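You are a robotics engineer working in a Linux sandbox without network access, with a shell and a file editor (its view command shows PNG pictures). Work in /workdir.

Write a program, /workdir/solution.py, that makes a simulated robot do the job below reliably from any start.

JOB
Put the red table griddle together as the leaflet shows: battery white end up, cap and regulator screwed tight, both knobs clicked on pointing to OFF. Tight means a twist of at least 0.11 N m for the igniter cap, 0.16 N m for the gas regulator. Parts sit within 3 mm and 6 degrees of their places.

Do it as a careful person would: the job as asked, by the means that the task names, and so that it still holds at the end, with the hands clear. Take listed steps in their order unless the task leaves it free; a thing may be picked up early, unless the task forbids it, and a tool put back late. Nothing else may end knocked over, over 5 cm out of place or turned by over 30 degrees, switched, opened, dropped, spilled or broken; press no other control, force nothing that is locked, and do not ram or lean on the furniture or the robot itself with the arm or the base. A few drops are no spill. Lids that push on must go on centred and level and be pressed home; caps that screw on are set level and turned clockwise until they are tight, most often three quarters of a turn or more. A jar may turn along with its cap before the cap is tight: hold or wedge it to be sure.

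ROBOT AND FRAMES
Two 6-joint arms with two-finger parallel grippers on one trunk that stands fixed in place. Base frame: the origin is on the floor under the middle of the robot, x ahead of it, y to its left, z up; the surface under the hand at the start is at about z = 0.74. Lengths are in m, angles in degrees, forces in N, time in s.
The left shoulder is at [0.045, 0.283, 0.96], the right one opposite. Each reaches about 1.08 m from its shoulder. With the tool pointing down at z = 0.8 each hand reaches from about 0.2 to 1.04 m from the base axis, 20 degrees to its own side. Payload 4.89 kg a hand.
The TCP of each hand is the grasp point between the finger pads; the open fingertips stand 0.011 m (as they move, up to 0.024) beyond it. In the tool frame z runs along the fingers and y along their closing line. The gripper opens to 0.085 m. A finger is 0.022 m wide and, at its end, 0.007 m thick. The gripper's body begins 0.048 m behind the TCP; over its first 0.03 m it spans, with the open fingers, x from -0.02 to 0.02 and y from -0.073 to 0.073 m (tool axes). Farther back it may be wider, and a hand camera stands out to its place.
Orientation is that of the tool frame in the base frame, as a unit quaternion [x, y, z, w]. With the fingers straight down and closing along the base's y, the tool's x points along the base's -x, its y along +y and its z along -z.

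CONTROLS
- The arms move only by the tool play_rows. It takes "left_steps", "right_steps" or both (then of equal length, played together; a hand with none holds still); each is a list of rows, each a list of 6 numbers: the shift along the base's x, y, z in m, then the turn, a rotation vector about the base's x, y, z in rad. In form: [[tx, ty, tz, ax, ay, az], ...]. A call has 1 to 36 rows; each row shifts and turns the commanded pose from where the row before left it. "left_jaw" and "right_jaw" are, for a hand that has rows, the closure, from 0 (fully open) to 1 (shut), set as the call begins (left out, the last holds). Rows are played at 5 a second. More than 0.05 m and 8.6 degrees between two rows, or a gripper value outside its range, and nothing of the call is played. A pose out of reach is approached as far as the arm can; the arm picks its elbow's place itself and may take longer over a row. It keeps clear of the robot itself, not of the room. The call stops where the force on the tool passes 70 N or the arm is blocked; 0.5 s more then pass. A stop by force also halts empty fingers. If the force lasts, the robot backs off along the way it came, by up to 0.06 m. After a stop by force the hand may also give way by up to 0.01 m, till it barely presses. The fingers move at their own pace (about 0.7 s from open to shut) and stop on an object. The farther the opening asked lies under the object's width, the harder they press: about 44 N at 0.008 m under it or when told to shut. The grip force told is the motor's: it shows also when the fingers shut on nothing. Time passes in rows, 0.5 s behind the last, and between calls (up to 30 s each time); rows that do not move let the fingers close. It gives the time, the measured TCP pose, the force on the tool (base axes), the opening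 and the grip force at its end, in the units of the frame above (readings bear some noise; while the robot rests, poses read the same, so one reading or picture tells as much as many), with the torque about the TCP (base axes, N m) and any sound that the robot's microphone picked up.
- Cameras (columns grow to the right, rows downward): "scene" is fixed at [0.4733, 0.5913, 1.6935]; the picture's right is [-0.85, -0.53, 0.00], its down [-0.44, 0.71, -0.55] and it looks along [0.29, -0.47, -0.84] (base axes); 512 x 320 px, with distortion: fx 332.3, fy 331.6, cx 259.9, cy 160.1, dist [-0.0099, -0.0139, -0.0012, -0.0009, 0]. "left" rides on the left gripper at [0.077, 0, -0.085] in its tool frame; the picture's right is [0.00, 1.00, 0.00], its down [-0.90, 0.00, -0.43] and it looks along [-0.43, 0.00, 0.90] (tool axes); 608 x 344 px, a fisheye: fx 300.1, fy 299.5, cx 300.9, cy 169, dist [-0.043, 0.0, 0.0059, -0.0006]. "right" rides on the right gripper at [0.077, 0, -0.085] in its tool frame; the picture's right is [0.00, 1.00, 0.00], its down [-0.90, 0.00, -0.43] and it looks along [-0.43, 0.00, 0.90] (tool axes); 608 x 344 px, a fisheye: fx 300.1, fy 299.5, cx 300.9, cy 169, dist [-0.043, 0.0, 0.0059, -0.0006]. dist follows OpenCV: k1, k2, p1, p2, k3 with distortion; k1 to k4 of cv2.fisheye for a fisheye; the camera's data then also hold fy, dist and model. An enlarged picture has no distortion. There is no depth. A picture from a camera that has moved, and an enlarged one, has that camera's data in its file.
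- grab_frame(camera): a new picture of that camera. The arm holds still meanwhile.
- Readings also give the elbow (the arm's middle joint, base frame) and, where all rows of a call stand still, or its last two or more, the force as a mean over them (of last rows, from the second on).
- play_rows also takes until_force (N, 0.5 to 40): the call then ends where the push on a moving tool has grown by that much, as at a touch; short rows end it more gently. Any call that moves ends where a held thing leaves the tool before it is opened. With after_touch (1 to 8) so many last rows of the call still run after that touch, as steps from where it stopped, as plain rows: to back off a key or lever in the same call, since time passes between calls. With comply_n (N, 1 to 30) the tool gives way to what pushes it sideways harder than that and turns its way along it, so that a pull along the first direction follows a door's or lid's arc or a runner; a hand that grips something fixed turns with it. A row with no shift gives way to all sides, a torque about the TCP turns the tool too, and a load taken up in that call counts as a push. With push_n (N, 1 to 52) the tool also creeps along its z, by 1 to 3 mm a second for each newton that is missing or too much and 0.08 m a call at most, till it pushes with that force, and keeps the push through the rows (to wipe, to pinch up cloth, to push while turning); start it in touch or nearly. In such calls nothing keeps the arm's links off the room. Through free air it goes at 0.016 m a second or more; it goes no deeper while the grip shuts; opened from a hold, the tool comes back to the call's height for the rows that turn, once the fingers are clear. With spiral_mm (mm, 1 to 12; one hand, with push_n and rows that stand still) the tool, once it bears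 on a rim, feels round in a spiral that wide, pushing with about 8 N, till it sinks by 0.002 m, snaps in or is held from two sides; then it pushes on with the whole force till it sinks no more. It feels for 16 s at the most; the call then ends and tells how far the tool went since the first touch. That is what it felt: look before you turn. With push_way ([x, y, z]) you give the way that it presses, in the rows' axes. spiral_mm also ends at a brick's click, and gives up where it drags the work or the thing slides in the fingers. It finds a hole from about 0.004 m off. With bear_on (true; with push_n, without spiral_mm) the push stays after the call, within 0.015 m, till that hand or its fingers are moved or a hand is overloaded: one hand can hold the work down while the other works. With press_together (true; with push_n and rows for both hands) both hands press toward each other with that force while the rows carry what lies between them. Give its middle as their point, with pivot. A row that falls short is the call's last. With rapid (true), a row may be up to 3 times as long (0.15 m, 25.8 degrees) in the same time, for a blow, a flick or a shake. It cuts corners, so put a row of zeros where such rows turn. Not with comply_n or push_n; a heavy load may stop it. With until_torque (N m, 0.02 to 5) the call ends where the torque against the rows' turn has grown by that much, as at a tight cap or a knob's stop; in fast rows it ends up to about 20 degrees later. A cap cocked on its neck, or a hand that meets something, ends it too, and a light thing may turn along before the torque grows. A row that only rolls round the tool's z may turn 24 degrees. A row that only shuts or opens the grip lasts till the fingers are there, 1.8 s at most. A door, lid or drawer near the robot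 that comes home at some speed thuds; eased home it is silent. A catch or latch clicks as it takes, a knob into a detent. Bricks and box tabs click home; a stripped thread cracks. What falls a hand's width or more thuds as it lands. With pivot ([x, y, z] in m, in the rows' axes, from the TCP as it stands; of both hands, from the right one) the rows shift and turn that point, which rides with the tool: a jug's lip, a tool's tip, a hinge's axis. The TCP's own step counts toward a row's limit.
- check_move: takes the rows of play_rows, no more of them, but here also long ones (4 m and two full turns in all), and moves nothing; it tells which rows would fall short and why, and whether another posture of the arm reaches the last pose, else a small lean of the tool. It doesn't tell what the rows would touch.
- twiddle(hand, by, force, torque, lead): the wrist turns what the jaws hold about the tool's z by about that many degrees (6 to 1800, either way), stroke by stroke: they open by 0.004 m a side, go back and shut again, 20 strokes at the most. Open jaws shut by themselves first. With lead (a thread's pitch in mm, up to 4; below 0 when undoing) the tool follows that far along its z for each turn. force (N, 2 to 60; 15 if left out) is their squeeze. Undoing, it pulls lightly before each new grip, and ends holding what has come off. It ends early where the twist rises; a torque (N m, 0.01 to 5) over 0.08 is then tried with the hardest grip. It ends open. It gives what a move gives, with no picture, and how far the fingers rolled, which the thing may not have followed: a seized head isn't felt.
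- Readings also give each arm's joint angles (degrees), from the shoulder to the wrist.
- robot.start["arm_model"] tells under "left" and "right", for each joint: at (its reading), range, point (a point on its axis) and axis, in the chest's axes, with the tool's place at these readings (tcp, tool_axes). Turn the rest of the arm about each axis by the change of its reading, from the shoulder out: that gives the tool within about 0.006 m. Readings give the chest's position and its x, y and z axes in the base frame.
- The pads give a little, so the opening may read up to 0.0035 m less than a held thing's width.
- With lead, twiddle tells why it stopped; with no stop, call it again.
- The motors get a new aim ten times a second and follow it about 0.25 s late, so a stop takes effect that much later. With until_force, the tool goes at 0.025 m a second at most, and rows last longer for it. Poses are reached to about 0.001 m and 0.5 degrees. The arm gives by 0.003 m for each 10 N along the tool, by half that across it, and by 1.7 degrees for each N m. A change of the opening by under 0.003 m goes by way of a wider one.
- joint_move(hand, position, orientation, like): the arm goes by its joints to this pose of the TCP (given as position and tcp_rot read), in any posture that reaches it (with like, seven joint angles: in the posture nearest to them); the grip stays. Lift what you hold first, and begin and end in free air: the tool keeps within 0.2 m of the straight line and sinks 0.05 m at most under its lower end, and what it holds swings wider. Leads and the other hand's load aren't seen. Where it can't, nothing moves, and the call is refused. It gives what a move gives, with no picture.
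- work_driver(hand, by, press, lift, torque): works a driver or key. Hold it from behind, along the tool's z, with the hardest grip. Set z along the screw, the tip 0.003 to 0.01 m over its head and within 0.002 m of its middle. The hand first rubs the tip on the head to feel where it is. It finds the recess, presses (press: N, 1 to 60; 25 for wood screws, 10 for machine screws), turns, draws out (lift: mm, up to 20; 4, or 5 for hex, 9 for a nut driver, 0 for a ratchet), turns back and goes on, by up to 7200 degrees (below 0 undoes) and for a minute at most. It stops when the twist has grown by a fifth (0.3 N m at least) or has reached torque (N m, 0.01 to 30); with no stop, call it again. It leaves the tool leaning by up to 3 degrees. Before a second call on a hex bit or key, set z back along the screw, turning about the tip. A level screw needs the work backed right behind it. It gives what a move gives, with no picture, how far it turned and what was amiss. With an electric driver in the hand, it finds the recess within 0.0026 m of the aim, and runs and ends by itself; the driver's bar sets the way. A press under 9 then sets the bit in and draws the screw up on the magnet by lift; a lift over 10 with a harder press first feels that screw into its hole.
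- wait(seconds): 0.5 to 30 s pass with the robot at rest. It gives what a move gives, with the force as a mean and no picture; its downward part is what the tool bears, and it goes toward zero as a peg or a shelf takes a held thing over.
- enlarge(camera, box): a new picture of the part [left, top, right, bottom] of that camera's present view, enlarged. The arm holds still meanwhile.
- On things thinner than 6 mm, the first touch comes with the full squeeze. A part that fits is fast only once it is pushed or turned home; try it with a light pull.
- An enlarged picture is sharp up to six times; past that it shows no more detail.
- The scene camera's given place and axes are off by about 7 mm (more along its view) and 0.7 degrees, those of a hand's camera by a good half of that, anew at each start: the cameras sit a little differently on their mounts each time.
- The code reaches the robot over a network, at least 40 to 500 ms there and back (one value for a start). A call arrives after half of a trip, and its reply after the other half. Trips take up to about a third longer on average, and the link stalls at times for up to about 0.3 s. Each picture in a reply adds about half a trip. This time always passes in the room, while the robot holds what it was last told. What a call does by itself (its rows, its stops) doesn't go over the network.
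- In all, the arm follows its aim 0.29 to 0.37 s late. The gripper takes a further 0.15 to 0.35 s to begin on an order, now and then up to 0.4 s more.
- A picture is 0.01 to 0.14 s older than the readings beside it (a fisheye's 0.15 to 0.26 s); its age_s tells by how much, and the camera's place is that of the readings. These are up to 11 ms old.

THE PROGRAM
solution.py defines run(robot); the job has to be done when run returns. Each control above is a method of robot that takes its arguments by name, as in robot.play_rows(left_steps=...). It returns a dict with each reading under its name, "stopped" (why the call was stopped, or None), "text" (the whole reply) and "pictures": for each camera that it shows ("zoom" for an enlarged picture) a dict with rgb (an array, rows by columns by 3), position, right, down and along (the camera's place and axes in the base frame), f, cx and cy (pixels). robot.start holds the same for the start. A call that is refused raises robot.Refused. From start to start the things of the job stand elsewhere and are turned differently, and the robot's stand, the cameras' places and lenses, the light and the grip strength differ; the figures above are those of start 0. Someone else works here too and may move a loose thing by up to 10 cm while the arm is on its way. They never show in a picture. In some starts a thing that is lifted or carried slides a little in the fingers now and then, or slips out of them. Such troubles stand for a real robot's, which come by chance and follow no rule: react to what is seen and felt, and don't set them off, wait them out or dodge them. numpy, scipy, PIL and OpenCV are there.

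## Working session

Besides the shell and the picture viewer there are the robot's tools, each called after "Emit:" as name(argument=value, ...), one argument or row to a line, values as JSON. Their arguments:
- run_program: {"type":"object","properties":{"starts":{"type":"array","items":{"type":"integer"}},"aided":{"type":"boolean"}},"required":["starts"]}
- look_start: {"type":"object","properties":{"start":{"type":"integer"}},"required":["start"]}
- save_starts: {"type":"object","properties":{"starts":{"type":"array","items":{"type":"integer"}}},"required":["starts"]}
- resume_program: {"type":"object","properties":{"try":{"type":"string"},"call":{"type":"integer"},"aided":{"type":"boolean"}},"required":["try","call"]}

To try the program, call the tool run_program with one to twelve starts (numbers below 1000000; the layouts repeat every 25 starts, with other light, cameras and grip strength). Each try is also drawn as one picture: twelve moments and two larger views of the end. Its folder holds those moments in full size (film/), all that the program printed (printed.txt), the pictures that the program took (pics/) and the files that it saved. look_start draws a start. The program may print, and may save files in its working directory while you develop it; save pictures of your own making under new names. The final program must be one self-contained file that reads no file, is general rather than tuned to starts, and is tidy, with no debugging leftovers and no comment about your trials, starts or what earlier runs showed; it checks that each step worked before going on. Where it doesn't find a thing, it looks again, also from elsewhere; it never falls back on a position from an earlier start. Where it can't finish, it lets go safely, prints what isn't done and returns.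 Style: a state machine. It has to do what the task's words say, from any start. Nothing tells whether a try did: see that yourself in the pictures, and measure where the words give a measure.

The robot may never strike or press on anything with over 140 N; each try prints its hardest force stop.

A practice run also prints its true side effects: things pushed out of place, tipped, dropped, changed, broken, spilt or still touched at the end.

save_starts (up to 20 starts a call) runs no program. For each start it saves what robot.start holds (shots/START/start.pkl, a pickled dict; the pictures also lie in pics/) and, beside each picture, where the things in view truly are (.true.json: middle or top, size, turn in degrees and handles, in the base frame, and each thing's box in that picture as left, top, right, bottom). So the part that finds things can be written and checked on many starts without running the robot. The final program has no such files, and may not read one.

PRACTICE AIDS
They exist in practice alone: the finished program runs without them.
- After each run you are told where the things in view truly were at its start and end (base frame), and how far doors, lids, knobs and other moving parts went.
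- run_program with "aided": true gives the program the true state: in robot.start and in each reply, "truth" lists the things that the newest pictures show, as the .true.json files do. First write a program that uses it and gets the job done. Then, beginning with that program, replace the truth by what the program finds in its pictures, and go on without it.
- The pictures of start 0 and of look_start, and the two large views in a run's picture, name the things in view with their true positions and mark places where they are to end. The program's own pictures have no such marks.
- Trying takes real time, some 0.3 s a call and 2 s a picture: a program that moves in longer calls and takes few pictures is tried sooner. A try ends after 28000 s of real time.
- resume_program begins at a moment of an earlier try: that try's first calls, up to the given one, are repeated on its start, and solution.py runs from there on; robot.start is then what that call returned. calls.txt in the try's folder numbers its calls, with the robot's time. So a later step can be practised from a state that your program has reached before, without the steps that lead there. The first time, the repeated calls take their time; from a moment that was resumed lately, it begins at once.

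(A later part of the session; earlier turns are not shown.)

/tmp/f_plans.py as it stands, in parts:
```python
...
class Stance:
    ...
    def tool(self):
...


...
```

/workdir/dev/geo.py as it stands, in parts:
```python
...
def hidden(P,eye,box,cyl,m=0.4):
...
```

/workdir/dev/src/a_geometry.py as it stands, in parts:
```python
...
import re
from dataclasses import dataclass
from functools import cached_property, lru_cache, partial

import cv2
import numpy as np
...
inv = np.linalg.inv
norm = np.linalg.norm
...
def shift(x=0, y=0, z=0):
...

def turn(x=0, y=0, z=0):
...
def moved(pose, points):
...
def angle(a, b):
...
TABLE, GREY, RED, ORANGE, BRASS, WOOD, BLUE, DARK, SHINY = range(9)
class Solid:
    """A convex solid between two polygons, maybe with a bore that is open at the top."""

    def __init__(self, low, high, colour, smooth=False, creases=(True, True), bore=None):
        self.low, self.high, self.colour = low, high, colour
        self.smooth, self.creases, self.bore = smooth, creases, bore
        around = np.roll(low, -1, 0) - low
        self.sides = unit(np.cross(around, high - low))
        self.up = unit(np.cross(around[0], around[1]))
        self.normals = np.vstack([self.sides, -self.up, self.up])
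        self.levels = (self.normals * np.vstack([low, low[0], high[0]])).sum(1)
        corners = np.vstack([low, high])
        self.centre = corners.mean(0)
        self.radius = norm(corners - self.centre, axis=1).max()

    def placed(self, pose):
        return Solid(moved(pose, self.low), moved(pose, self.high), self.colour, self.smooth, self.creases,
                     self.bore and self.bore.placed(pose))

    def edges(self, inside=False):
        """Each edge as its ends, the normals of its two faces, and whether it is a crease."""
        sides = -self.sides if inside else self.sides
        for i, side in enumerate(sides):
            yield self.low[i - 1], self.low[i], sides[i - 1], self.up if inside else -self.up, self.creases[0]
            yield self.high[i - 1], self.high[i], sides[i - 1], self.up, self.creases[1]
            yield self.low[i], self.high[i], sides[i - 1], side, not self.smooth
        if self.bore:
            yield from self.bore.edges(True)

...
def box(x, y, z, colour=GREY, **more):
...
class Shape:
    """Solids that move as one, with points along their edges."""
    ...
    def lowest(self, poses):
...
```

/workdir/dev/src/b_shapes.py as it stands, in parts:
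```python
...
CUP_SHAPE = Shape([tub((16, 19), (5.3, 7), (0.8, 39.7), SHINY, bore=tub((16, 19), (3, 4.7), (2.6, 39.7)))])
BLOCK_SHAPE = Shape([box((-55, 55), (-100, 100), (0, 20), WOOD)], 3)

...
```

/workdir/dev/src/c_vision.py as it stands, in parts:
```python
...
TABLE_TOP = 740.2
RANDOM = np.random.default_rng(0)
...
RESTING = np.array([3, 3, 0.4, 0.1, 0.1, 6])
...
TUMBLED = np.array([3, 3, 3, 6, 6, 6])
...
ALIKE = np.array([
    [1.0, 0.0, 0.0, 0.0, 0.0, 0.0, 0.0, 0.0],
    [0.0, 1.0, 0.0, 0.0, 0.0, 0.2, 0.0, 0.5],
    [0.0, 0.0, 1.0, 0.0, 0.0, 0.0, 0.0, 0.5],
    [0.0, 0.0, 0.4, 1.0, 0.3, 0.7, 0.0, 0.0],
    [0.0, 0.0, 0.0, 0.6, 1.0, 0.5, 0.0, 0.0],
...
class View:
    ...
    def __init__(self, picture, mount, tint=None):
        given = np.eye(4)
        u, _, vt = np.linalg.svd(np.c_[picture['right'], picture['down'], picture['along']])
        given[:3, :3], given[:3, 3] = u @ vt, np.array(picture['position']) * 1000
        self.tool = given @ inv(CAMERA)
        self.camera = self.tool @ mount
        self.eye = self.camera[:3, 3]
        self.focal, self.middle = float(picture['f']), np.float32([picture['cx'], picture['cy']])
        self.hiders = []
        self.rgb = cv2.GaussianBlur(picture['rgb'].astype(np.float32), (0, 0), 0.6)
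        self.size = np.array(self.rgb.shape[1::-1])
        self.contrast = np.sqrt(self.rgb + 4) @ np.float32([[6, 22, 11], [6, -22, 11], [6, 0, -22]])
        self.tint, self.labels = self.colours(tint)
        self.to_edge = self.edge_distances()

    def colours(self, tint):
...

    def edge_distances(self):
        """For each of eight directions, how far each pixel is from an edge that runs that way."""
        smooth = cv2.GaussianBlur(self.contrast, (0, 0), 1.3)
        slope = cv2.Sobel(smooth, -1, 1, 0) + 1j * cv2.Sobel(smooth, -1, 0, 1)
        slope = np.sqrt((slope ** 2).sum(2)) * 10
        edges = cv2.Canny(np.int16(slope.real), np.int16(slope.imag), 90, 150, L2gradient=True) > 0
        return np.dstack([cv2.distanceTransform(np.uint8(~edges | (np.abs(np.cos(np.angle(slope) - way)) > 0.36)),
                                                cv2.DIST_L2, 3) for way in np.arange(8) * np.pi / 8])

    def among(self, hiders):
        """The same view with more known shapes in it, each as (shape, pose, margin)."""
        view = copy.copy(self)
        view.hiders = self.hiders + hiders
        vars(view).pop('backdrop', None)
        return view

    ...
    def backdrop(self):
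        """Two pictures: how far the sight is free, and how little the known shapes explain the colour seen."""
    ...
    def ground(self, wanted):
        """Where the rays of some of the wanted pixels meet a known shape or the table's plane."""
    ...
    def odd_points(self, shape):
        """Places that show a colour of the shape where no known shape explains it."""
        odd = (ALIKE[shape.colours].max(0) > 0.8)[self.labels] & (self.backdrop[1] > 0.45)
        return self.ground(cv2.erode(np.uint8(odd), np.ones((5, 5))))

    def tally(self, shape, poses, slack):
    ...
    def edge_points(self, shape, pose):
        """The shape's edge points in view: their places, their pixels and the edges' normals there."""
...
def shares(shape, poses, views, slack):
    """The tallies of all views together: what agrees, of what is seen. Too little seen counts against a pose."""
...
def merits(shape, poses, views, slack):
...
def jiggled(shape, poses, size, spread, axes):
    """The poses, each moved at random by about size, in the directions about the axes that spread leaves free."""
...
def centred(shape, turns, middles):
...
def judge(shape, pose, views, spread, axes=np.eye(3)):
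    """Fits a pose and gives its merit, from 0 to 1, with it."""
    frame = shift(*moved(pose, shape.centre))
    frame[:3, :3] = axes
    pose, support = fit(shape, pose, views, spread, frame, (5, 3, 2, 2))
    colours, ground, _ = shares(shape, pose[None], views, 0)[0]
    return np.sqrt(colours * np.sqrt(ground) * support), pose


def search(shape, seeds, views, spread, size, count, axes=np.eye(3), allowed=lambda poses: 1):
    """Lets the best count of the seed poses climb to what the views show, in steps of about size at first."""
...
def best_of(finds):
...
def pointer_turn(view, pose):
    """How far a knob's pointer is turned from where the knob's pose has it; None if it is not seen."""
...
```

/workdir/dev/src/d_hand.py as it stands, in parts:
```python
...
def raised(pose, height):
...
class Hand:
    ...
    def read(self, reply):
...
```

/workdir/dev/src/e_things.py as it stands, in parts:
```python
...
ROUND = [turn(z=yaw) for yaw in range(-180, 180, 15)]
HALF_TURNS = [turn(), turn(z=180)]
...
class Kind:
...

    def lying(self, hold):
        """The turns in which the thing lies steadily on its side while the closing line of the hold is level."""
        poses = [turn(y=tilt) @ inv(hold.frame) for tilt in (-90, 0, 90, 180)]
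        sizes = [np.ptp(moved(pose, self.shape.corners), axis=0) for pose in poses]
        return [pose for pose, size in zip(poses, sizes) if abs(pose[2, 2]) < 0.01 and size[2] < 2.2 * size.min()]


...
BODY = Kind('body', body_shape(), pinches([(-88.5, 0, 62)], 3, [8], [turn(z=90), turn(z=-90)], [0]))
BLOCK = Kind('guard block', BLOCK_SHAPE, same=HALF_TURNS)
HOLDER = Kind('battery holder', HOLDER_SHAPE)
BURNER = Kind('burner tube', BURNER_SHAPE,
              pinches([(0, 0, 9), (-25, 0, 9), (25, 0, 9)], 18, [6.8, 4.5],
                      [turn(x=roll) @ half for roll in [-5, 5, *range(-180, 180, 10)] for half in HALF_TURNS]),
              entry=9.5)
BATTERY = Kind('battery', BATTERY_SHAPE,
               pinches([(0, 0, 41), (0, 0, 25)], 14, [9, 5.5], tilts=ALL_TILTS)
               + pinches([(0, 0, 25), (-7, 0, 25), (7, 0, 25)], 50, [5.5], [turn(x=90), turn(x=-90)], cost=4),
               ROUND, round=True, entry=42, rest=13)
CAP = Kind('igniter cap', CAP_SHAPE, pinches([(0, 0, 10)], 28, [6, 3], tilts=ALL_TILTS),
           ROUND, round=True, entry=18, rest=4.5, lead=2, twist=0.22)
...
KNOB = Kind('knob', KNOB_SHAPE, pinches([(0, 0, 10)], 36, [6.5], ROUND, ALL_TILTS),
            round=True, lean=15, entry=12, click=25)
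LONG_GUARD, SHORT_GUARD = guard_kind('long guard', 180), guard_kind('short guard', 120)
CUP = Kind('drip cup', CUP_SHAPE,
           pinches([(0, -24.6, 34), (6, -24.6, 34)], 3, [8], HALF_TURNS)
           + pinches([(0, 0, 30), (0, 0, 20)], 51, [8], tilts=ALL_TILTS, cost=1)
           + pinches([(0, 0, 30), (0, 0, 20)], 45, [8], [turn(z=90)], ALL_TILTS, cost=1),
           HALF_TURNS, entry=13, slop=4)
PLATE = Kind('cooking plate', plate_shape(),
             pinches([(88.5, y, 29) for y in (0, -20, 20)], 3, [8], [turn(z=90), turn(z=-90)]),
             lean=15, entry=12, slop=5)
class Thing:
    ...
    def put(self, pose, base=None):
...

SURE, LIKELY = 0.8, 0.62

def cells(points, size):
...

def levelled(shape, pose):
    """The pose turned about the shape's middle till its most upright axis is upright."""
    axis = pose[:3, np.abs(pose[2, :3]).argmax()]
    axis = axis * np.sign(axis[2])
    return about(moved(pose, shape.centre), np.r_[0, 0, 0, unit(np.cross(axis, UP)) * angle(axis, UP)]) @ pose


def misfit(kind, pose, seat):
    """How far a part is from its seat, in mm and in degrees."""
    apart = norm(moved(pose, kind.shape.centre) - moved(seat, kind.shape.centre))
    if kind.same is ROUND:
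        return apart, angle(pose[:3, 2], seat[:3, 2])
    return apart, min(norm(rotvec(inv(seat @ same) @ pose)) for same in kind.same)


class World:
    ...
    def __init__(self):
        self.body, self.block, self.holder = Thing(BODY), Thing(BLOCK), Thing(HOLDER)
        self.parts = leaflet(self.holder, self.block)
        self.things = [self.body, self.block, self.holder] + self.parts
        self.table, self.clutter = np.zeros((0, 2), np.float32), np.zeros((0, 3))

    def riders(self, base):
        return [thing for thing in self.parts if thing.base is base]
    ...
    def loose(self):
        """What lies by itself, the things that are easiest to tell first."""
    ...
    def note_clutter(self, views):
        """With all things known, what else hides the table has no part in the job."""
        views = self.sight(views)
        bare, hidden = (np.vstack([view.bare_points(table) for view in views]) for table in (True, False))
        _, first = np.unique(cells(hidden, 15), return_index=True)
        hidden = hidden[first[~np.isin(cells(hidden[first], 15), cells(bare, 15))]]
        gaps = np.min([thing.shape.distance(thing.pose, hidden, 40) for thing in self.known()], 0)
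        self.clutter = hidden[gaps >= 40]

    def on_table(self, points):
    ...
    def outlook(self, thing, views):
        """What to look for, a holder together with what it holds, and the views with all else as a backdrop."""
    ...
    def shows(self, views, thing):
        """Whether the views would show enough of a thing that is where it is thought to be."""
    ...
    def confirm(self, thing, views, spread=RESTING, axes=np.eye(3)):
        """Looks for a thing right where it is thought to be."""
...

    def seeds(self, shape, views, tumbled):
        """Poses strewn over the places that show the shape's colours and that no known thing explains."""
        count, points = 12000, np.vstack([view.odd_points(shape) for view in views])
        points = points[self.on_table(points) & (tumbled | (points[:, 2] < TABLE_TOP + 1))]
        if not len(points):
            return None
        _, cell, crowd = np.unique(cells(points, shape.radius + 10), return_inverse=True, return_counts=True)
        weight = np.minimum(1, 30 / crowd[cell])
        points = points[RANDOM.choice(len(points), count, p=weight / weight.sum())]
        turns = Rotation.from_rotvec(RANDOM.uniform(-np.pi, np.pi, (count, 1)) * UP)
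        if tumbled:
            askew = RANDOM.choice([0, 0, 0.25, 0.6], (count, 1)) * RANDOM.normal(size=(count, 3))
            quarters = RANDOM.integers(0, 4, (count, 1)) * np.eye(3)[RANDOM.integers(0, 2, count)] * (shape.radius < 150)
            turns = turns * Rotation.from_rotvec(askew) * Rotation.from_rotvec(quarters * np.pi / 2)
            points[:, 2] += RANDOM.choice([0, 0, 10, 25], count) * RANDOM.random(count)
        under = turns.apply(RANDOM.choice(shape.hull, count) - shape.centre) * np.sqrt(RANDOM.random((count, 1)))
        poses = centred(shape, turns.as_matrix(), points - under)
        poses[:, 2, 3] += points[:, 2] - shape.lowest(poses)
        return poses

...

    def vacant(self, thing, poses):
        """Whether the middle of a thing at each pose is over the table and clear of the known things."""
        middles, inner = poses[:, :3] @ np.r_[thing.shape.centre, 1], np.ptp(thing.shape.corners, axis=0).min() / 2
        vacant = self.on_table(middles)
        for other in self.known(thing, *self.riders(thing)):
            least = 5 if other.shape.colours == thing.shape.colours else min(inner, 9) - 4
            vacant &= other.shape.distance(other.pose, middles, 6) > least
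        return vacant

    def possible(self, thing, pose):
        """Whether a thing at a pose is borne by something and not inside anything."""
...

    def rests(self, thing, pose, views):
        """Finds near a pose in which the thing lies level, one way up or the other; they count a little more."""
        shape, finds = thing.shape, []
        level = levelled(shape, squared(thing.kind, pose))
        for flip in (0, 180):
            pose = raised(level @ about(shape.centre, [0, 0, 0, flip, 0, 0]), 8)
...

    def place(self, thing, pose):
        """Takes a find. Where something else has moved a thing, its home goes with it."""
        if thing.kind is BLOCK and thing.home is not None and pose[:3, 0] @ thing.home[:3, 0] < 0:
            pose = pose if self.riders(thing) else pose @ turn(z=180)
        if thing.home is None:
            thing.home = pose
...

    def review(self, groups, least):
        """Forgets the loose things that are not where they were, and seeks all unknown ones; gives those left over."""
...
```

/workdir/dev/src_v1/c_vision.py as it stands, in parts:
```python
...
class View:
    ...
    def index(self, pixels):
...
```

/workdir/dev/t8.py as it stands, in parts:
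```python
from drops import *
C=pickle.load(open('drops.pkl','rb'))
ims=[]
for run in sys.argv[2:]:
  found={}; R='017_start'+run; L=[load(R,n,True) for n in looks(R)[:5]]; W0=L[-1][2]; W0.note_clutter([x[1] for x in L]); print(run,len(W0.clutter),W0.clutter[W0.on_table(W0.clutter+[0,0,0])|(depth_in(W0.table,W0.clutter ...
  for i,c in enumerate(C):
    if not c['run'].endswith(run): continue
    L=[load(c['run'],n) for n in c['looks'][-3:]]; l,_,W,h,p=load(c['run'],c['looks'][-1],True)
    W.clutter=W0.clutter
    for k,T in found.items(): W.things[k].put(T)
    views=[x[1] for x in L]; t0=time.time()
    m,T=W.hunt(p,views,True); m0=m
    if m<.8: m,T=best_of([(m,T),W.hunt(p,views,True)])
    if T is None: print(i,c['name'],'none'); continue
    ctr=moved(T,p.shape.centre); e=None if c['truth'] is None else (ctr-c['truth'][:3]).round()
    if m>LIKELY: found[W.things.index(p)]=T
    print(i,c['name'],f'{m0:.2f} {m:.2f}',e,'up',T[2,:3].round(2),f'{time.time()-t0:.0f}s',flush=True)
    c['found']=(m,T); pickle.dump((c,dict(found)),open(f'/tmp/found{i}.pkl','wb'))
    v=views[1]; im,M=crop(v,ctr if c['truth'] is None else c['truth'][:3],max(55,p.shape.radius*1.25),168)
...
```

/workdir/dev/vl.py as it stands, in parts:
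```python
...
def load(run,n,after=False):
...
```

```bash
cd /workdir/dev; pkill -f t8.py; cp /tmp/f_plans.py /tmp/g_job.py src/; python - <<'E'
def sub(f,a,b):
    s=open(f).read(); assert s.count(a)==1,(f,a,s.count(a)); open(f,'w').write(s.replace(a,b))
A,B,C,E='src/a_geometry.py','src/b_shapes.py','src/c_vision.py','src/e_things.py'
sub(A,"from dataclasses import dataclass\n","from dataclasses import dataclass, replace\n")
sub(A,"lru_cache, partial\n","lru_cache, partial\nfrom operator import attrgetter\n")
# several bores
sub(A,'''maybe with a bore that is open at the top."""''','''maybe with bores that are open at the top."""''')
sub(A,"creases=(True, True), bore=None):","creases=(True, True), bores=()):")
sub(A,"self.smooth, self.creases, self.bore = smooth, creases, bore","self.smooth, self.creases, self.bores = smooth, creases, bores")
sub(A,"self.bore and self.bore.placed(pose))","[bore.placed(pose) for bore in self.bores])")
sub(A,'''        if self.bore:
            yield from self.bore.edges(True)''','''        for bore in self.bores:
            yield from bore.edges(True)''')
sub(A,'''        if self.bore:
            first, last = self.bore.span''','''        for bore in self.bores:
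            first, last = bore.span''')
sub(A,'''        if self.bore:
            gap = np.maximum(gap, -(points @ self.bore.normals[:-1].T - self.bore.levels[:-1]).max(1))''','''        for bore in self.bores:
            gap = np.maximum(gap, -(points @ bore.normals[:-1].T - bore.levels[:-1]).max(1))''')
import re
s=open(B).read(); out=''; i=0
while True:
    j=s.find('bore=',i)
    if j<0: out+=s[i:]; break
    k=s.index('(',j); d=0
    while True:
        d+={'(':1,')':-1}.get(s[k],0); k+=1
        if d==0: break
    out+=s[i:j]+'bores=['+s[j+5:k]+']'; i=k
out=out.replace('''BLOCK_SHAPE = Shape([box((-55, 55), (-100, 100), (0, 20), WOOD)], 3)''','''BLOCK_SHAPE = Shape([box((-55, 55), (-100, 100), (0, 20), WOOD, bores=[
    box((x - 2.3, x + 2.3), (-half, half), (6, 20)) for x, half in ((-40, 61), (0, 61), (40, 91))])], 3)''')
open(B,'w').write(out)
sub(C,'''        self.to_edge = self.edge_distances()
''','''        self.edges = self.find_edges()
''')
s=open(C).read(); a=s.index('    def edge_distances'); b=s.index('    def among')
s=s[:a]+'''    def find_edges(self):
        """For each of eight directions, the pixels on an edge that runs that way."""
        smooth = cv2.GaussianBlur(self.contrast, (0, 0), 1.3)
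        slope = cv2.Sobel(smooth, -1, 1, 0) + 1j * cv2.Sobel(smooth, -1, 0, 1)
        slope = np.sqrt((slope ** 2).sum(2)) * 10
        edges = cv2.Canny(np.int16(slope.real), np.int16(slope.imag), 90, 150, L2gradient=True) > 0
        return np.array([edges & (np.abs(np.cos(np.angle(slope) - way)) < 0.36) for way in np.arange(8) * np.pi / 8])

    @cached_property
    def to_edge(self):
        return np.dstack([cv2.distanceTransform(np.uint8(~edges), cv2.DIST_L2, 3) for edges in self.edges])

    def without_known_edges(self):
        view, known = copy.copy(self), np.zeros(self.edges.shape, np.uint8)
        for shape, pose, _ in self.hiders:
            _, pixels, normals = self.edge_points(shape, pose)
            along = 5 * normals[:, ::-1] * [1, -1]
            for way, mask in enumerate(known):
                near = np.abs(normals @ [np.cos(way * np.pi / 8), np.sin(way * np.pi / 8)]) < 0.6
                cv2.polylines(mask, np.int32(np.stack([pixels - along, pixels + along], 1)[near]), False, 1, 7)
        view.edges = self.edges & (known == 0)
        vars(view).pop('to_edge', None)
        return view

'''+s[b:]
s=s.replace('''        """Places that show a colour of the shape where no known shape explains it."""
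        odd = (ALIKE[shape.colours].max(0) > 0.8)[self.labels] & (self.backdrop[1] > 0.45)
        return self.ground(cv2.erode(np.uint8(odd), np.ones((5, 5))))
''','''        """Places that show a colour of the shape where no known shape explains it, or beside an edge."""
        odd = cv2.erode(np.uint8(self.backdrop[1] > 0.45), np.ones((5, 5))) | (self.to_edge.min(2) < 1.2)
        return self.ground(odd & (ALIKE[shape.colours].max(0) > 0.8)[self.labels])
''')
s=s.replace('''    colours, ground, _ = shares(shape, pose[None], views, 0)[0]
    return np.sqrt(colours * np.sqrt(ground) * support), pose''','''    colours, ground, edges = shares(shape, pose[None], views, 0)[0]
    return np.sqrt(colours * np.sqrt(ground) * min(support, 1.7 * edges)), pose''')
open(C,'w').write(s)

sub(E,'''    def lying(self, hold):
        """The turns in which the thing lies steadily on its side while the closing line of the hold is level."""
        poses = [turn(y=tilt) @ inv(hold.frame) for tilt in (-90, 0, 90, 180)]
        sizes = [np.ptp(moved(pose, self.shape.corners), axis=0) for pose in poses]
        return [pose for pose, size in zip(poses, sizes) if abs(pose[2, 2]) < 0.01 and size[2] < 2.2 * size.min()]
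''','''    def steady(self, turns):
        """Those of the turns in which the thing stays put, as poses on the spot at the origin."""
        corners = [moved(pose, self.shape.corners) for pose in turns]
        return np.reshape([shift(*-moved(pose, self.shape.centre)[:2], -points[:, 2].min()) @ pose
                           for pose, points in zip(turns, corners)
                           if np.ptp(points[:, 2]) < 4 * np.ptp(points, axis=0).min()], (-1, 4, 4))

    def rests(self, hold, upright):
        """How the thing can be put down, upright or else on its side, with the closing line of a hold level."""
        turns = [turn(y=tilt) @ inv(hold.frame) for tilt in (-90, 0, 90, 180)]
        return self.steady([turn()] if upright else [pose for pose in turns if abs(pose[2, 2]) < 0.01])

    @cached_property
    def faces(self):
        """The different ways in which the thing can lie level."""
        turns = [turn(), turn(x=180), turn(y=90), turn(y=-90), turn(x=90), turn(x=-90)]
        return self.steady([pose for i, pose in enumerate(turns) if not any(
            np.allclose(pose[2, :3], (other @ same)[2, :3])
            for other in turns[:i] for same in (ROUND if self.round else self.same))])

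    @cached_property
    def plain_holds(self):
        """The first choice of holds, from above and with a level closing line; the straightest first."""
        holds = [hold for hold in self.holds if hold.cost == 0 and hold.tool[2, 2] < -0.9 and abs(hold.tool[2, 1]) < 0.01]
        return sorted(holds, key=lambda hold: hold.tool[2, 2])
''')
sub(E,"SURE, LIKELY = 0.8, 0.62","SURE, LIKELY, FAINT = 0.85, 0.62, 0.45")
s=open(E).read(); a=s.index('def levelled'); b=s.index('def misfit')
s=s[:a]+'''def pointed(kind, pose, views):
    """A knob's pose turned to where its pointer is seen; any other pose as it is."""
    turns = [turned for view in views if kind is KNOB and (turned := pointer_turn(view, pose)) is not None]
    return pose @ turn(z=np.median(turns)) if turns else pose


'''+s[b:]
a=s.index('    def seeds(self'); b=s.index('    def vacant(self')
s=s[:a]+'''    def seeds(self, kind, shape, views, tumbled):
        """Poses strewn over the places that show the shape's colours and that no known thing explains."""
        count, points = 24000 if tumbled else 9000, np.vstack([view.odd_points(shape) for view in views])
        points = points[self.on_table(points) & (tumbled | (points[:, 2] < TABLE_TOP + 1))]
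        if not len(points):
            return None
        _, cell, crowd = np.unique(cells(points, shape.radius + 10), return_inverse=True, return_counts=True)
        weight = np.minimum(1, 100 / crowd[cell])
        points = points[RANDOM.choice(len(points), count, p=weight / weight.sum())]
        poses = np.array([turn(z=yaw) for yaw in range(0, 360, 2)])[RANDOM.integers(0, 180, count)]
        if tumbled:
            lots = np.array_split(poses @ RANDOM.choice(kind.faces, count), 3)
            poses = np.vstack([jiggled(shape, lot, size, TUMBLED, np.eye(3)) for lot, size in zip(lots, (0, 6, 16))])
            points[:, 2] += RANDOM.choice([0, 0, 10, 25], count) * RANDOM.random(count)
        under = (RANDOM.choice(shape.hull, count) - shape.centre) * np.sqrt(RANDOM.random((count, 1)))
        poses = centred(shape, poses[:, :3, :3], points - (poses[:, :3, :3] @ under[..., None])[..., 0])
        poses[:, 2, 3] += points[:, 2] - shape.lowest(poses)
        return poses

    def hunt(self, thing, views, tumbled):
        """Looks for a thing all over the views: upright on the table or, if tumbled, lying anyhow."""
        shape, views = self.outlook(thing, views)
        views = [view.without_known_edges() for view in views]
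        seeds = self.seeds(thing.kind, shape, views, tumbled)
        if seeds is None:
            return 0.0, None
        spread, count = (TUMBLED, 80) if tumbled else (RESTING, 40)
        finds = search(shape, seeds, views, spread, max(5, shape.radius / 6), count, allowed=partial(self.vacant, thing))
        if tumbled:
            finds += self.level_finds(thing, best_of(finds)[1], views)
        return best_of((merit * self.possible(thing, pose), pose) for merit, pose in finds)

'''+s[b:]
a=s.index('    def rests(self, thing'); b=s.index('    def place(self')
s=s[:a]+'''    def level_finds(self, thing, near, views):
        """Finds near a pose in which the thing lies level on what is under it; they count a little more."""
        shape, finds = thing.shape, []
        centre = moved(near, shape.centre)
        for face in thing.kind.faces:
            yaws = (turn(z=yaw) @ face for yaw in range(0, 360, 5))
            seeds = centred(shape, np.array(list(yaws))[:, :3, :3], centre)
            pose = raised(seeds[merits(shape, seeds, views, 4).argmax()], 10)
            for _ in range(4):
                pose = raised(pose, -self.gap(shape, pose, thing, within=20))
            seeds[:, 2, 3] = pose[2, 3]
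            seeds = jiggled(shape, np.repeat(seeds, 15, 0), 4, RESTING, np.eye(3))
            finds += [(merit + 0.03, pose) for merit, pose in search(shape, seeds, views, RESTING, 4, 8)]
        return finds

'''+s[b:]
a=s.index('    def review(self')
s=s[:a]+'''    def seek(self, thing, groups):
        """The best find of a thing whose place is unknown. A part that was seen before may have fallen."""
        fallen, best = self.surveyed and thing.seat is not None, (0.0, None)
        if len(thing.kind.steady([turn()])):
            best = best_of(self.hunt(thing, views, False) for views in groups)
        for enough in (0.93, SURE, SURE - 0.07) * fallen:
            if best[0] < enough:
                best = best_of([best] + [self.hunt(thing, views, True) for views in groups])
        return best

    def review(self, groups, least):
        """Forgets the loose things that are not where they were, and seeks all unknown ones; gives those left over."""
        for thing in self.loose():
            showing = [views for views in groups if thing.pose is not None and self.shows(views, thing)]
            if showing:
                merit, pose = best_of(self.confirm(thing, views) for views in showing)
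                self.place(thing, pose) if merit > LIKELY else thing.put(None)
        for thing in self.loose():
            if thing.pose is None:
                merit, pose = self.seek(thing, groups)
                if merit > least:
                    self.place(thing, pose)
        return [thing for thing in self.loose() if thing.pose is None]
'''
s=s.replace("np.zeros((0, 2), np.float32), np.zeros((0, 3))\n","np.zeros((0, 2), np.float32), np.zeros((0, 3))\n        self.surveyed = False\n").replace("        self.clutter = hidden[gaps >= 40]\n","        self.clutter, self.surveyed = hidden[gaps >= 40], True\n")
s=s.replace('''        if thing.kind is BLOCK and thing.home is not None and pose[:3, 0] @ thing.home[:3, 0] < 0:
            pose = pose if self.riders(thing) else pose @ turn(z=180)
''','').replace("BLOCK = Kind('guard block', BLOCK_SHAPE, same=HALF_TURNS)","BLOCK = Kind('guard block', BLOCK_SHAPE)")
open(E,'w').write(s)
s=open('t8.py').read()
s=s.replace("for run in sys.argv[2:]:","ids=list(map(int,sys.argv[2:]))\nfor run in sorted({C[i]['run'][-2:] for i in ids}):")
s=s.replace("    if not c['run'].endswith(run): continue\n","    if not c['run'].endswith(run): continue\n    if i not in ids:\n        if os.path.exists(f'/tmp/good{i}.pkl'): found.update(pickle.load(open(f'/tmp/good{i}.pkl','rb')))\n        continue\n")
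s=s.replace("m,T=W.hunt(p,views,True); m0=m\n    if m<.8: m,T=best_of([(m,T),W.hunt(p,views,True)])","[W.place(t,W.confirm(t,views)[1]) for t in (W.body,W.block,W.parts[-1]) if t.pose is not None and t.base is None and W.shows(views,t)]; t0=time.time(); m,T=W.hunt(p,views,True); m0=0")
s=s.replace("    if m>LIKELY: found[W.things.index(p)]=T\n","    if e is not None and norm(e)<9: found[W.things.index(p)]=T; pickle.dump({W.things.index(p):T},open(f'/tmp/good{i}.pkl','wb'))\n").replace("from drops import *","from drops import *\nimport os")
open('t8.py','w').write(s)
E
python - <<'E'
from drops import *
for k in (BURNER,BATTERY,CAP,KNOB,SHORT_GUARD,CUP,PLATE): print(k.name,len(k.holds),len(k.plain_holds),k.faces[:,2,:].round(1).tolist())
C=pickle.load(open('drops.pkl','rb'))
for i in range(52):
    try: c,_=pickle.load(open(f'/tmp/found{i}.pkl','rb'))
    except Exception: continue
    l,v,W,h,p=load(c['run'],c['looks'][-1],True); m,T=c['found']
    if norm(moved(T,p.shape.centre)-c['truth'][:3])<7: pickle.dump({W.things.index(p):T},open(f'/tmp/good{i}.pkl','wb'))
E
export OMP_NUM_THREADS=1; (timeout 500 python t8.py va 2 3 4 11 12 13 29 > t8a.txt 2>&1 & timeout 500 python t8.py vb 33 37 46 48 52 53 64 > t8b.txt 2>&1; wait); cat t8a.txt t8b.txt
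```

```text
burner tube 5016 14 [[0.0, 0.0, 1.0, 0.0], [0.0, 0.0, -1.0, 18.0], [0.0, 1.0, 0.0, 12.0], [0.0, -1.0, 0.0, 12.0]]
battery 230 7 [[0.0, 0.0, 1.0, 0.0], [0.0, 0.0, -1.0, 50.0], [-1.0, 0.0, 0.0, 7.0]]
igniter cap 82 7 [[0.0, 0.0, 1.0, 0.0], [0.0, 0.0, -1.0, 20.0], [-1.0, 0.0, 0.0, 14.0]]
knob 984 168 [[0.0, 0.0, 1.0, 0.0], [0.0, 0.0, -1.0, 20.5], [-1.0, 0.0, 0.0, 17.8]]
short guard 115 7 [[-1.0, 0.0, 0.0, 1.5]]
drip cup 208 14 [[0.0, 0.0, 1.0, -0.8], [0.0, 0.0, -1.0, 39.7], [-1.0, 0.0, 0.0, 23.0], [0.0, 1.0, 0.0, 26.0]]
cooking plate 66 14 [[0.0, 0.0, 1.0, 0.0], [0.0, 0.0, -1.0, 38.0]]
25 1796 [1072.  -25.  740.]
2 knob 0.00 0.58 [-1.  1.  3.] up [ 0. -0.  1.] 22s
3 short guard 0.00 0.76 [ -30. -162.  -14.] up [-0.57  0.15 -0.81] 17s
4 short guard 0.00 0.97 [ 1. -1.  1.] up [-0.95 -0.21  0.22] 13s
27 1689 [1074. -127.  740.]
11 short guard 0.00 0.81 [ -64. -230.    5.] up [-0.87 -0.47  0.17] 12s
12 drip cup 0.00 0.87 [1. 2. 0.] up [ 0.06 -0.01 -1.  ] 20s
29 1694 [ 990. -210.  740.]
13 burner tube 0.00 0.74 [ 1. -2.  0.] up [ 0.02  0.94 -0.35] 26s
31 1668 [1076. -118.  740.]
29 short guard 0.00 1.01 [ 1. -0.  1.] up [-1. -0. -0.] 11s
33 1763 [ 580. -154.  740.]
33 burner tube 0.00 0.43 [33. -2. 25.] up [-0.  1. -0.] 25s
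37 long guard 0.00 0.87 [-109. -160.   42.] up [-0.8  -0.6  -0.03] 17s
34 1884 [ 579. -254.  740.]
46 short guard 0.00 1.00 [-1. -0.  0.] up [-1. -0. -0.] 16s
48 drip cup 0.00 0.87 [ 0. -3.  2.] up [ 0.2  -0.13 -0.97] 22s
35 1737 [1072. -111.  740.]
52 long guard 0.00 0.77 [-109. -201.   26.] up [-0.75  0.63 -0.2 ] 12s
53 short guard 0.00 0.64 [-123. -236.   22.] up [-0.8  -0.57  0.18] 10s
36 1861 [1027. -207.  740.]
64 short guard 0.00 0.87 [ 1. -0. -2.] up [-1.  0. -0.] 12s
```

```bash
cd /workdir; ls; ls dev dev/src; wc -l dev/src/*
```

```text
dev
pics
runs
shots
solution.py
start0
dev:
ba.pkl
ba.py
ba2.pkl
ba2.py
ba3.pkl
ba3.py
base.py
body.json
body.png
build.py
chk.py
col.pkl
col.py
d12.py
drops.pkl
drops.py
exp.py
f_job_old.py
fit2.py
fitbody.py
fitparts.py
geo.py
leaf.png
lg.py
lib.py
m.png
m2.png
mont.py
mr.py
mv.py
mv_0.json
mv_1.json
mv_10.json
mv_11.json
mv_2.json
mv_3.json
mv_4.json
mv_5.json
mv_6.json
mv_7.json
mv_8.json
mv_9.json
mv_a.txt
mv_b.txt
o_bodyL_0.png
o_bodyL_1.png
o_bodyL_2.png
o_bodyL_3.png
o_bodyL_5.png
o_bodyL_6.png
o_bodyL_7.png
o_bodyL_8.png
o_bodyL_9.png
o_bodyR_0.png
o_bodyR_1.png
o_bodyR_2.png
o_bodyR_3.png
o_bodyR_5.png
o_bodyR_6.png
o_bodyR_8.png
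ortho.py
seats.py
src
src_v1
t1.py
t1.txt
t10.py
t2.py
t3.py
t4.py
t4b.txt
t5.py
t6.py
t7.py
t7a.txt
t7b.txt
t8.py
t8a.txt
t8b.txt
t9.py
tri.py
vl.py
wrap.py
x1.py

dev/src:
a_geometry.py
b_shapes.py
c_vision.py
d_hand.py
e_things.py
f_plans.py
g_job.py
  208 dev/src/a_geometry.py
  112 dev/src/b_shapes.py
  352 dev/src/c_vision.py
  130 dev/src/d_hand.py
  360 dev/src/e_things.py
  150 dev/src/f_plans.py
  413 dev/src/g_job.py
 1725 total
```

```bash
cd /workdir; cat dev/build.py; cat dev/wrap.py
```

```text
"""build.py final | build.py dev [stop-expression] [run-folder call [state]]"""
import glob,sys,pickle
s=''.join(open(f).read() for f in sorted(glob.glob('/workdir/dev/src/[a-h]_*.py')))
if sys.argv[1]=='dev':
    stop=sys.argv[2] if len(sys.argv)>2 and sys.argv[2] else '()'; R=None
    if len(sys.argv)>4:
        L=[x for x in pickle.load(open(f'/workdir/runs/{sys.argv[3]}/states.pkl','rb')) if x['call']==int(sys.argv[4]) and (len(sys.argv)<6 or x['state']==sys.argv[5])]
        R=L[0]; print('resume',R['state'],R['call'])
    s+=open('/workdir/dev/wrap.py').read()+f'\nRESUME={R!r}\ndef STOP(job,px): return {stop}\n'
open('/workdir/solution.py','w').write(s); compile(s,'solution.py','exec'); print(len(s.split('\n')),'lines')


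# ======================= development wrapper (not part of the final program)
import pickle, base64, time, sys
np.set_printoptions(suppress=True, linewidth=200)
def _v(T): return None if T is None else np.round(np.r_[T[:3,3],rotvec(T)],1)
class _Proxy:
    def __init__(s, r, n): s._r=r; s.n=n; s.start=r.start; s.Refused=r.Refused; s.truth=None; s.pic=None; s.clock=0
    def __getattr__(s, name):
        f=getattr(s._r,name)
        def call(**k):
            s.n+=1; r=f(**k); s.truth=r.get('truth') or s.truth; s.clock=r.get('clock',s.clock)
            if name in('enlarge','grab_frame'):
                s.pic=list(r['pictures'].values())[0]; return r
            h=k.get('hand') or ('left' if 'left_steps' in k else 'right')
            t=[l[:150] for l in r['text'].split('\n') if not l.startswith(('left_','right_','chest','clock','left joints','right joints'))]
            o={a:(round(b,2) if isinstance(b,float) else b) for a,b in k.items() if not a.endswith('_steps') and a!='hand'}
            _log(f"   #{s.n} t={r['clock']:.0f} {h[0]} {name[:4]} n={len(k.get(h+'_steps',[]))} {o or ''} p={np.round(np.array(r[h+'_position'])*1000,1)} F={r[h+'_wrist_force']} w={r[h+'_gripper_width']*1000:.1f} g={r[h+'_gripper_force']} {t or ''}")
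            return r
        return call
_LOG=open('log.txt','w')
def _log(*a): print(*a,file=_LOG,flush=True)
def _dump(job):
    W=job.world; H=job.hands
    ref=lambda b: None if b is None else b.side if isinstance(b,Hand) else W.things.index(b)
    return dict(things=[dict({k:v for k,v in vars(t).items() if k not in('kind','shape','seat')},base=ref(t.base)) for t in W.things],table=W.table,
        hands={h:{k:v for k,v in vars(x).items() if k!='robot'} for h,x in H.items()},hand=job.hand.side,part=ref(job.part),sled=ref(job.sled),
        plan=job.plan and dict(vars(job.plan),hand=job.plan.hand.side),rest={k:v for k,v in vars(job).items() if k not in('robot','world','hands','hand','part','sled','plan') and not callable(v)})
def _load(d,robot):
    robot.start=dict(robot.start,**_START0) if robot else None
    job=Job(robot); W=job.world; H=job.hands
    ref=lambda b: None if b is None else H[b] if isinstance(b,str) else W.things[b]
    for t,x in zip(W.things,d['things']): vars(t).update(x,base=ref(x['base']))
    W.table=d['table']
    for h,x in d['hands'].items(): vars(H[h]).update(x)
    job.hand=H[d['hand']]; job.part=ref(d['part']); job.sled=ref(d['sled']); vars(job).update(d['rest'])
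    job.plan=d['plan'] and Plan(**dict(d['plan'],hand=H[d['plan']['hand']]))
    return job
def _pack(x):
    if isinstance(x,np.ndarray): return ('ND',x.tolist(),str(x.dtype))
    if isinstance(x,np.generic): return x.item()
    if isinstance(x,dict): return {k:_pack(v) for k,v in x.items()}
    if isinstance(x,list): return [_pack(v) for v in x]
    return x
def _unpack(x):
    if isinstance(x,tuple) and x and x[0]=='ND': return np.array(x[1],x[2])
    if isinstance(x,dict): return {k:_unpack(v) for k,v in x.items()}
    if isinstance(x,list): return [_unpack(v) for v in x]
    return x
_START0={}
def run(robot):
    global fit,search
    R=_unpack(RESUME); px=_Proxy(robot,R['call'] if R else 0)
    if R: _START0.update(R['start'])
    start0=R['start'] if R else {k:robot.start[k] for k in('arm_model','chest axes','chest position')}
    job=_load(R['job'],px) if R else Job(px); states=[]; looks=[]; W=job.world; cur=['']
    name=lambda sh:next((t.kind.name for t in W.things if t.shape is sh),'group')
    fit0,search0,look0=fit,search,Hand.look; depth=[0]
    def fit(shape,pose,view,spread,prior=None,*a,**k):
        T,s=fit0(shape,pose,view,spread,prior,*a,**k)
        if not depth[0]:
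            P=pose if prior is None else prior; _log(f"      fit {name(shape)} sup={s:.2f} d={_v(inv(P)@T)} at {_v(T)}")
            if looks: looks[-1]['fits'].append((name(shape),T,s))
        return T,s
    def search(shape,pose,view,reach,yaws,*a,**k):
        depth[0]=1; t0=time.process_time(); m,T=search0(shape,pose,view,reach,yaws,*a,**k); depth[0]=0
        if m>.3 or reach<100: _log(f"      search {name(shape)} reach={reach:.0f} merit={m:.2f} at {_v(T)} {'' if reach>100 else _v(inv(pose)@T)} {time.process_time()-t0:.1f}s")
        return m,T
    def look(hand,box=None):
        v=look0(hand,box); pic=dict(px.pic); pic['rgb']=cv2.imencode('.png',pic['rgb'])[1]
        looks.append(dict(n=px.n,state=cur[0],pic=pic,hand=hand.side,job=_dump(job),truth=px.truth,fits=[])); _log(f"   #{px.n} look {hand.side[0]}"); return v
    Hand.look=look
    def traced(st,f):
        def g():
            if st.name in STOP(job,px): print('STOP at',st.name,px.n); return State.DONE
            cur[0]=st.name; states.append(dict(call=px.n,state=st.name,job=_dump(job),start=start0))
            _log(f"{st.name} #{px.n} {job.part and job.part.kind.name} {'slide '+job.sled.kind.name if job.sled else 'stage' if job.goal is not None else ''}")
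            k=len(looks)
            try: return f()
            except Trouble as e: _log('!!! TROUBLE',e); raise
            finally:
                for l in looks[k:]: l['after']=_dump(job); pickle.dump(l,open(f"look{l['n']:03d}.pkl",'wb')); l['pic']=None
                pickle.dump(_pack(states),open('states.pkl','wb'))
        return g
    if 'SKIP' in STOP(job,px):
        def skip():
            h=job.hand; p=job.part; at=h.pose[:3,3].copy(); lost=p.pose is None
            if W.riders(h): job.set_down()
            h.go(raised(h.pose,max(0,TABLE_TOP+150-h.pose[2,3])),opening=h.opening+9,step=15)
            if lost:
                for dx,yaw in((0,0),(-20,50),(-20,-50)):
                    T=shift(min(at[0]+dx,860),at[1],TABLE_TOP+200)@turn(z=yaw)@DOWN
                    job.travel(T,85); h.look(WIDE_BOX)
                _log('TRUTH',[(t['name'],t['centre'],t.get('size'),t['yaw']) for t in px.truth or [] if p.kind.name.split()[-1] in t['name']])
            print('SKIPPED',p.kind.name,px.n); p.done=True
            return State.CHOOSE
        job.recover=skip
    if 'DROP' in STOP(job,px):
        rng=np.random.default_rng(int(abs(px.start['left_position'][0])*1e4)); carry0=job.carry; ref0=job.refind; surv0=job.survey
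        def refind(t,v):
            try: ref0(t,v)
            except Trouble: pass
        job.refind=refind
        def carry():
            h=job.hand; p=job.part
            if rng.random()>(.45 if p.kind is BURNER else .55 if p.kind is KNOB else .8): return carry0()
            got=[]; h.play=lambda rows,*a,**k: got.extend(rows); job.travel(raised(job.goal_tool(),p.kind.entry+15)); del h.play
            top=next((i for i,r in enumerate(got) if r==STILL),1); k=int(min(len(got)-1,top+rng.choice([-1,0,1,2,3,4,5,6,8,10]))); k=max(k,1)
            h.play(got[:k]); at=h.pose[:3,3].copy(); h.play(got[k:k+3],p.kind.width+3.5); p.put(None); p.done=True; job.lost=at
            h.play([STILL],p.kind.width+20); _log('DROPPED',p.kind.name,at.round())
            at[2]=TABLE_TOP
            for rnd in (0,1):
                for yaw in (-100,0,100)[::1-2*rnd]:
                    T=h.gaze(at,yaw)
                    if T is not None: job.travel(T,85); h.look(WIDE_BOX)
                tr=[t for t in px.truth or [] if p.kind.name.split()[-1]==t['name'].split()[-1] and ('guard' not in t['name'] or p.kind.name.split()[0] in t['name']) and all(norm(moved(o.pose,o.shape.centre)-np.array(t['centre'])*1000)>12 for o in W.known() if o.kind is p.kind)]
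                _log('TRUTH',[(t['name'],t['centre'],t['yaw']) for t in tr])
                if not tr: break
                c=np.array(tr[0]['centre'])*1000
                if norm((c-at)[:2])<45 or c[2]<700: break
                at=c*[1,1,0]+[0,0,TABLE_TOP]
            return State.CHOOSE
        job.carry=carry
        def screw(): job.let_go(); return State.CHECK
        job.screw=screw; job.put_back=lambda:State.DONE
    for st in State:
        if st is not State.DONE: setattr(job,st.name.lower(),traced(st,getattr(job,st.name.lower())))
    job.run(State[R['state']] if R else State.CALIBRATE)
    print('clock',px.clock,'calls',px.n,'cpu',round(time.process_time()))
```

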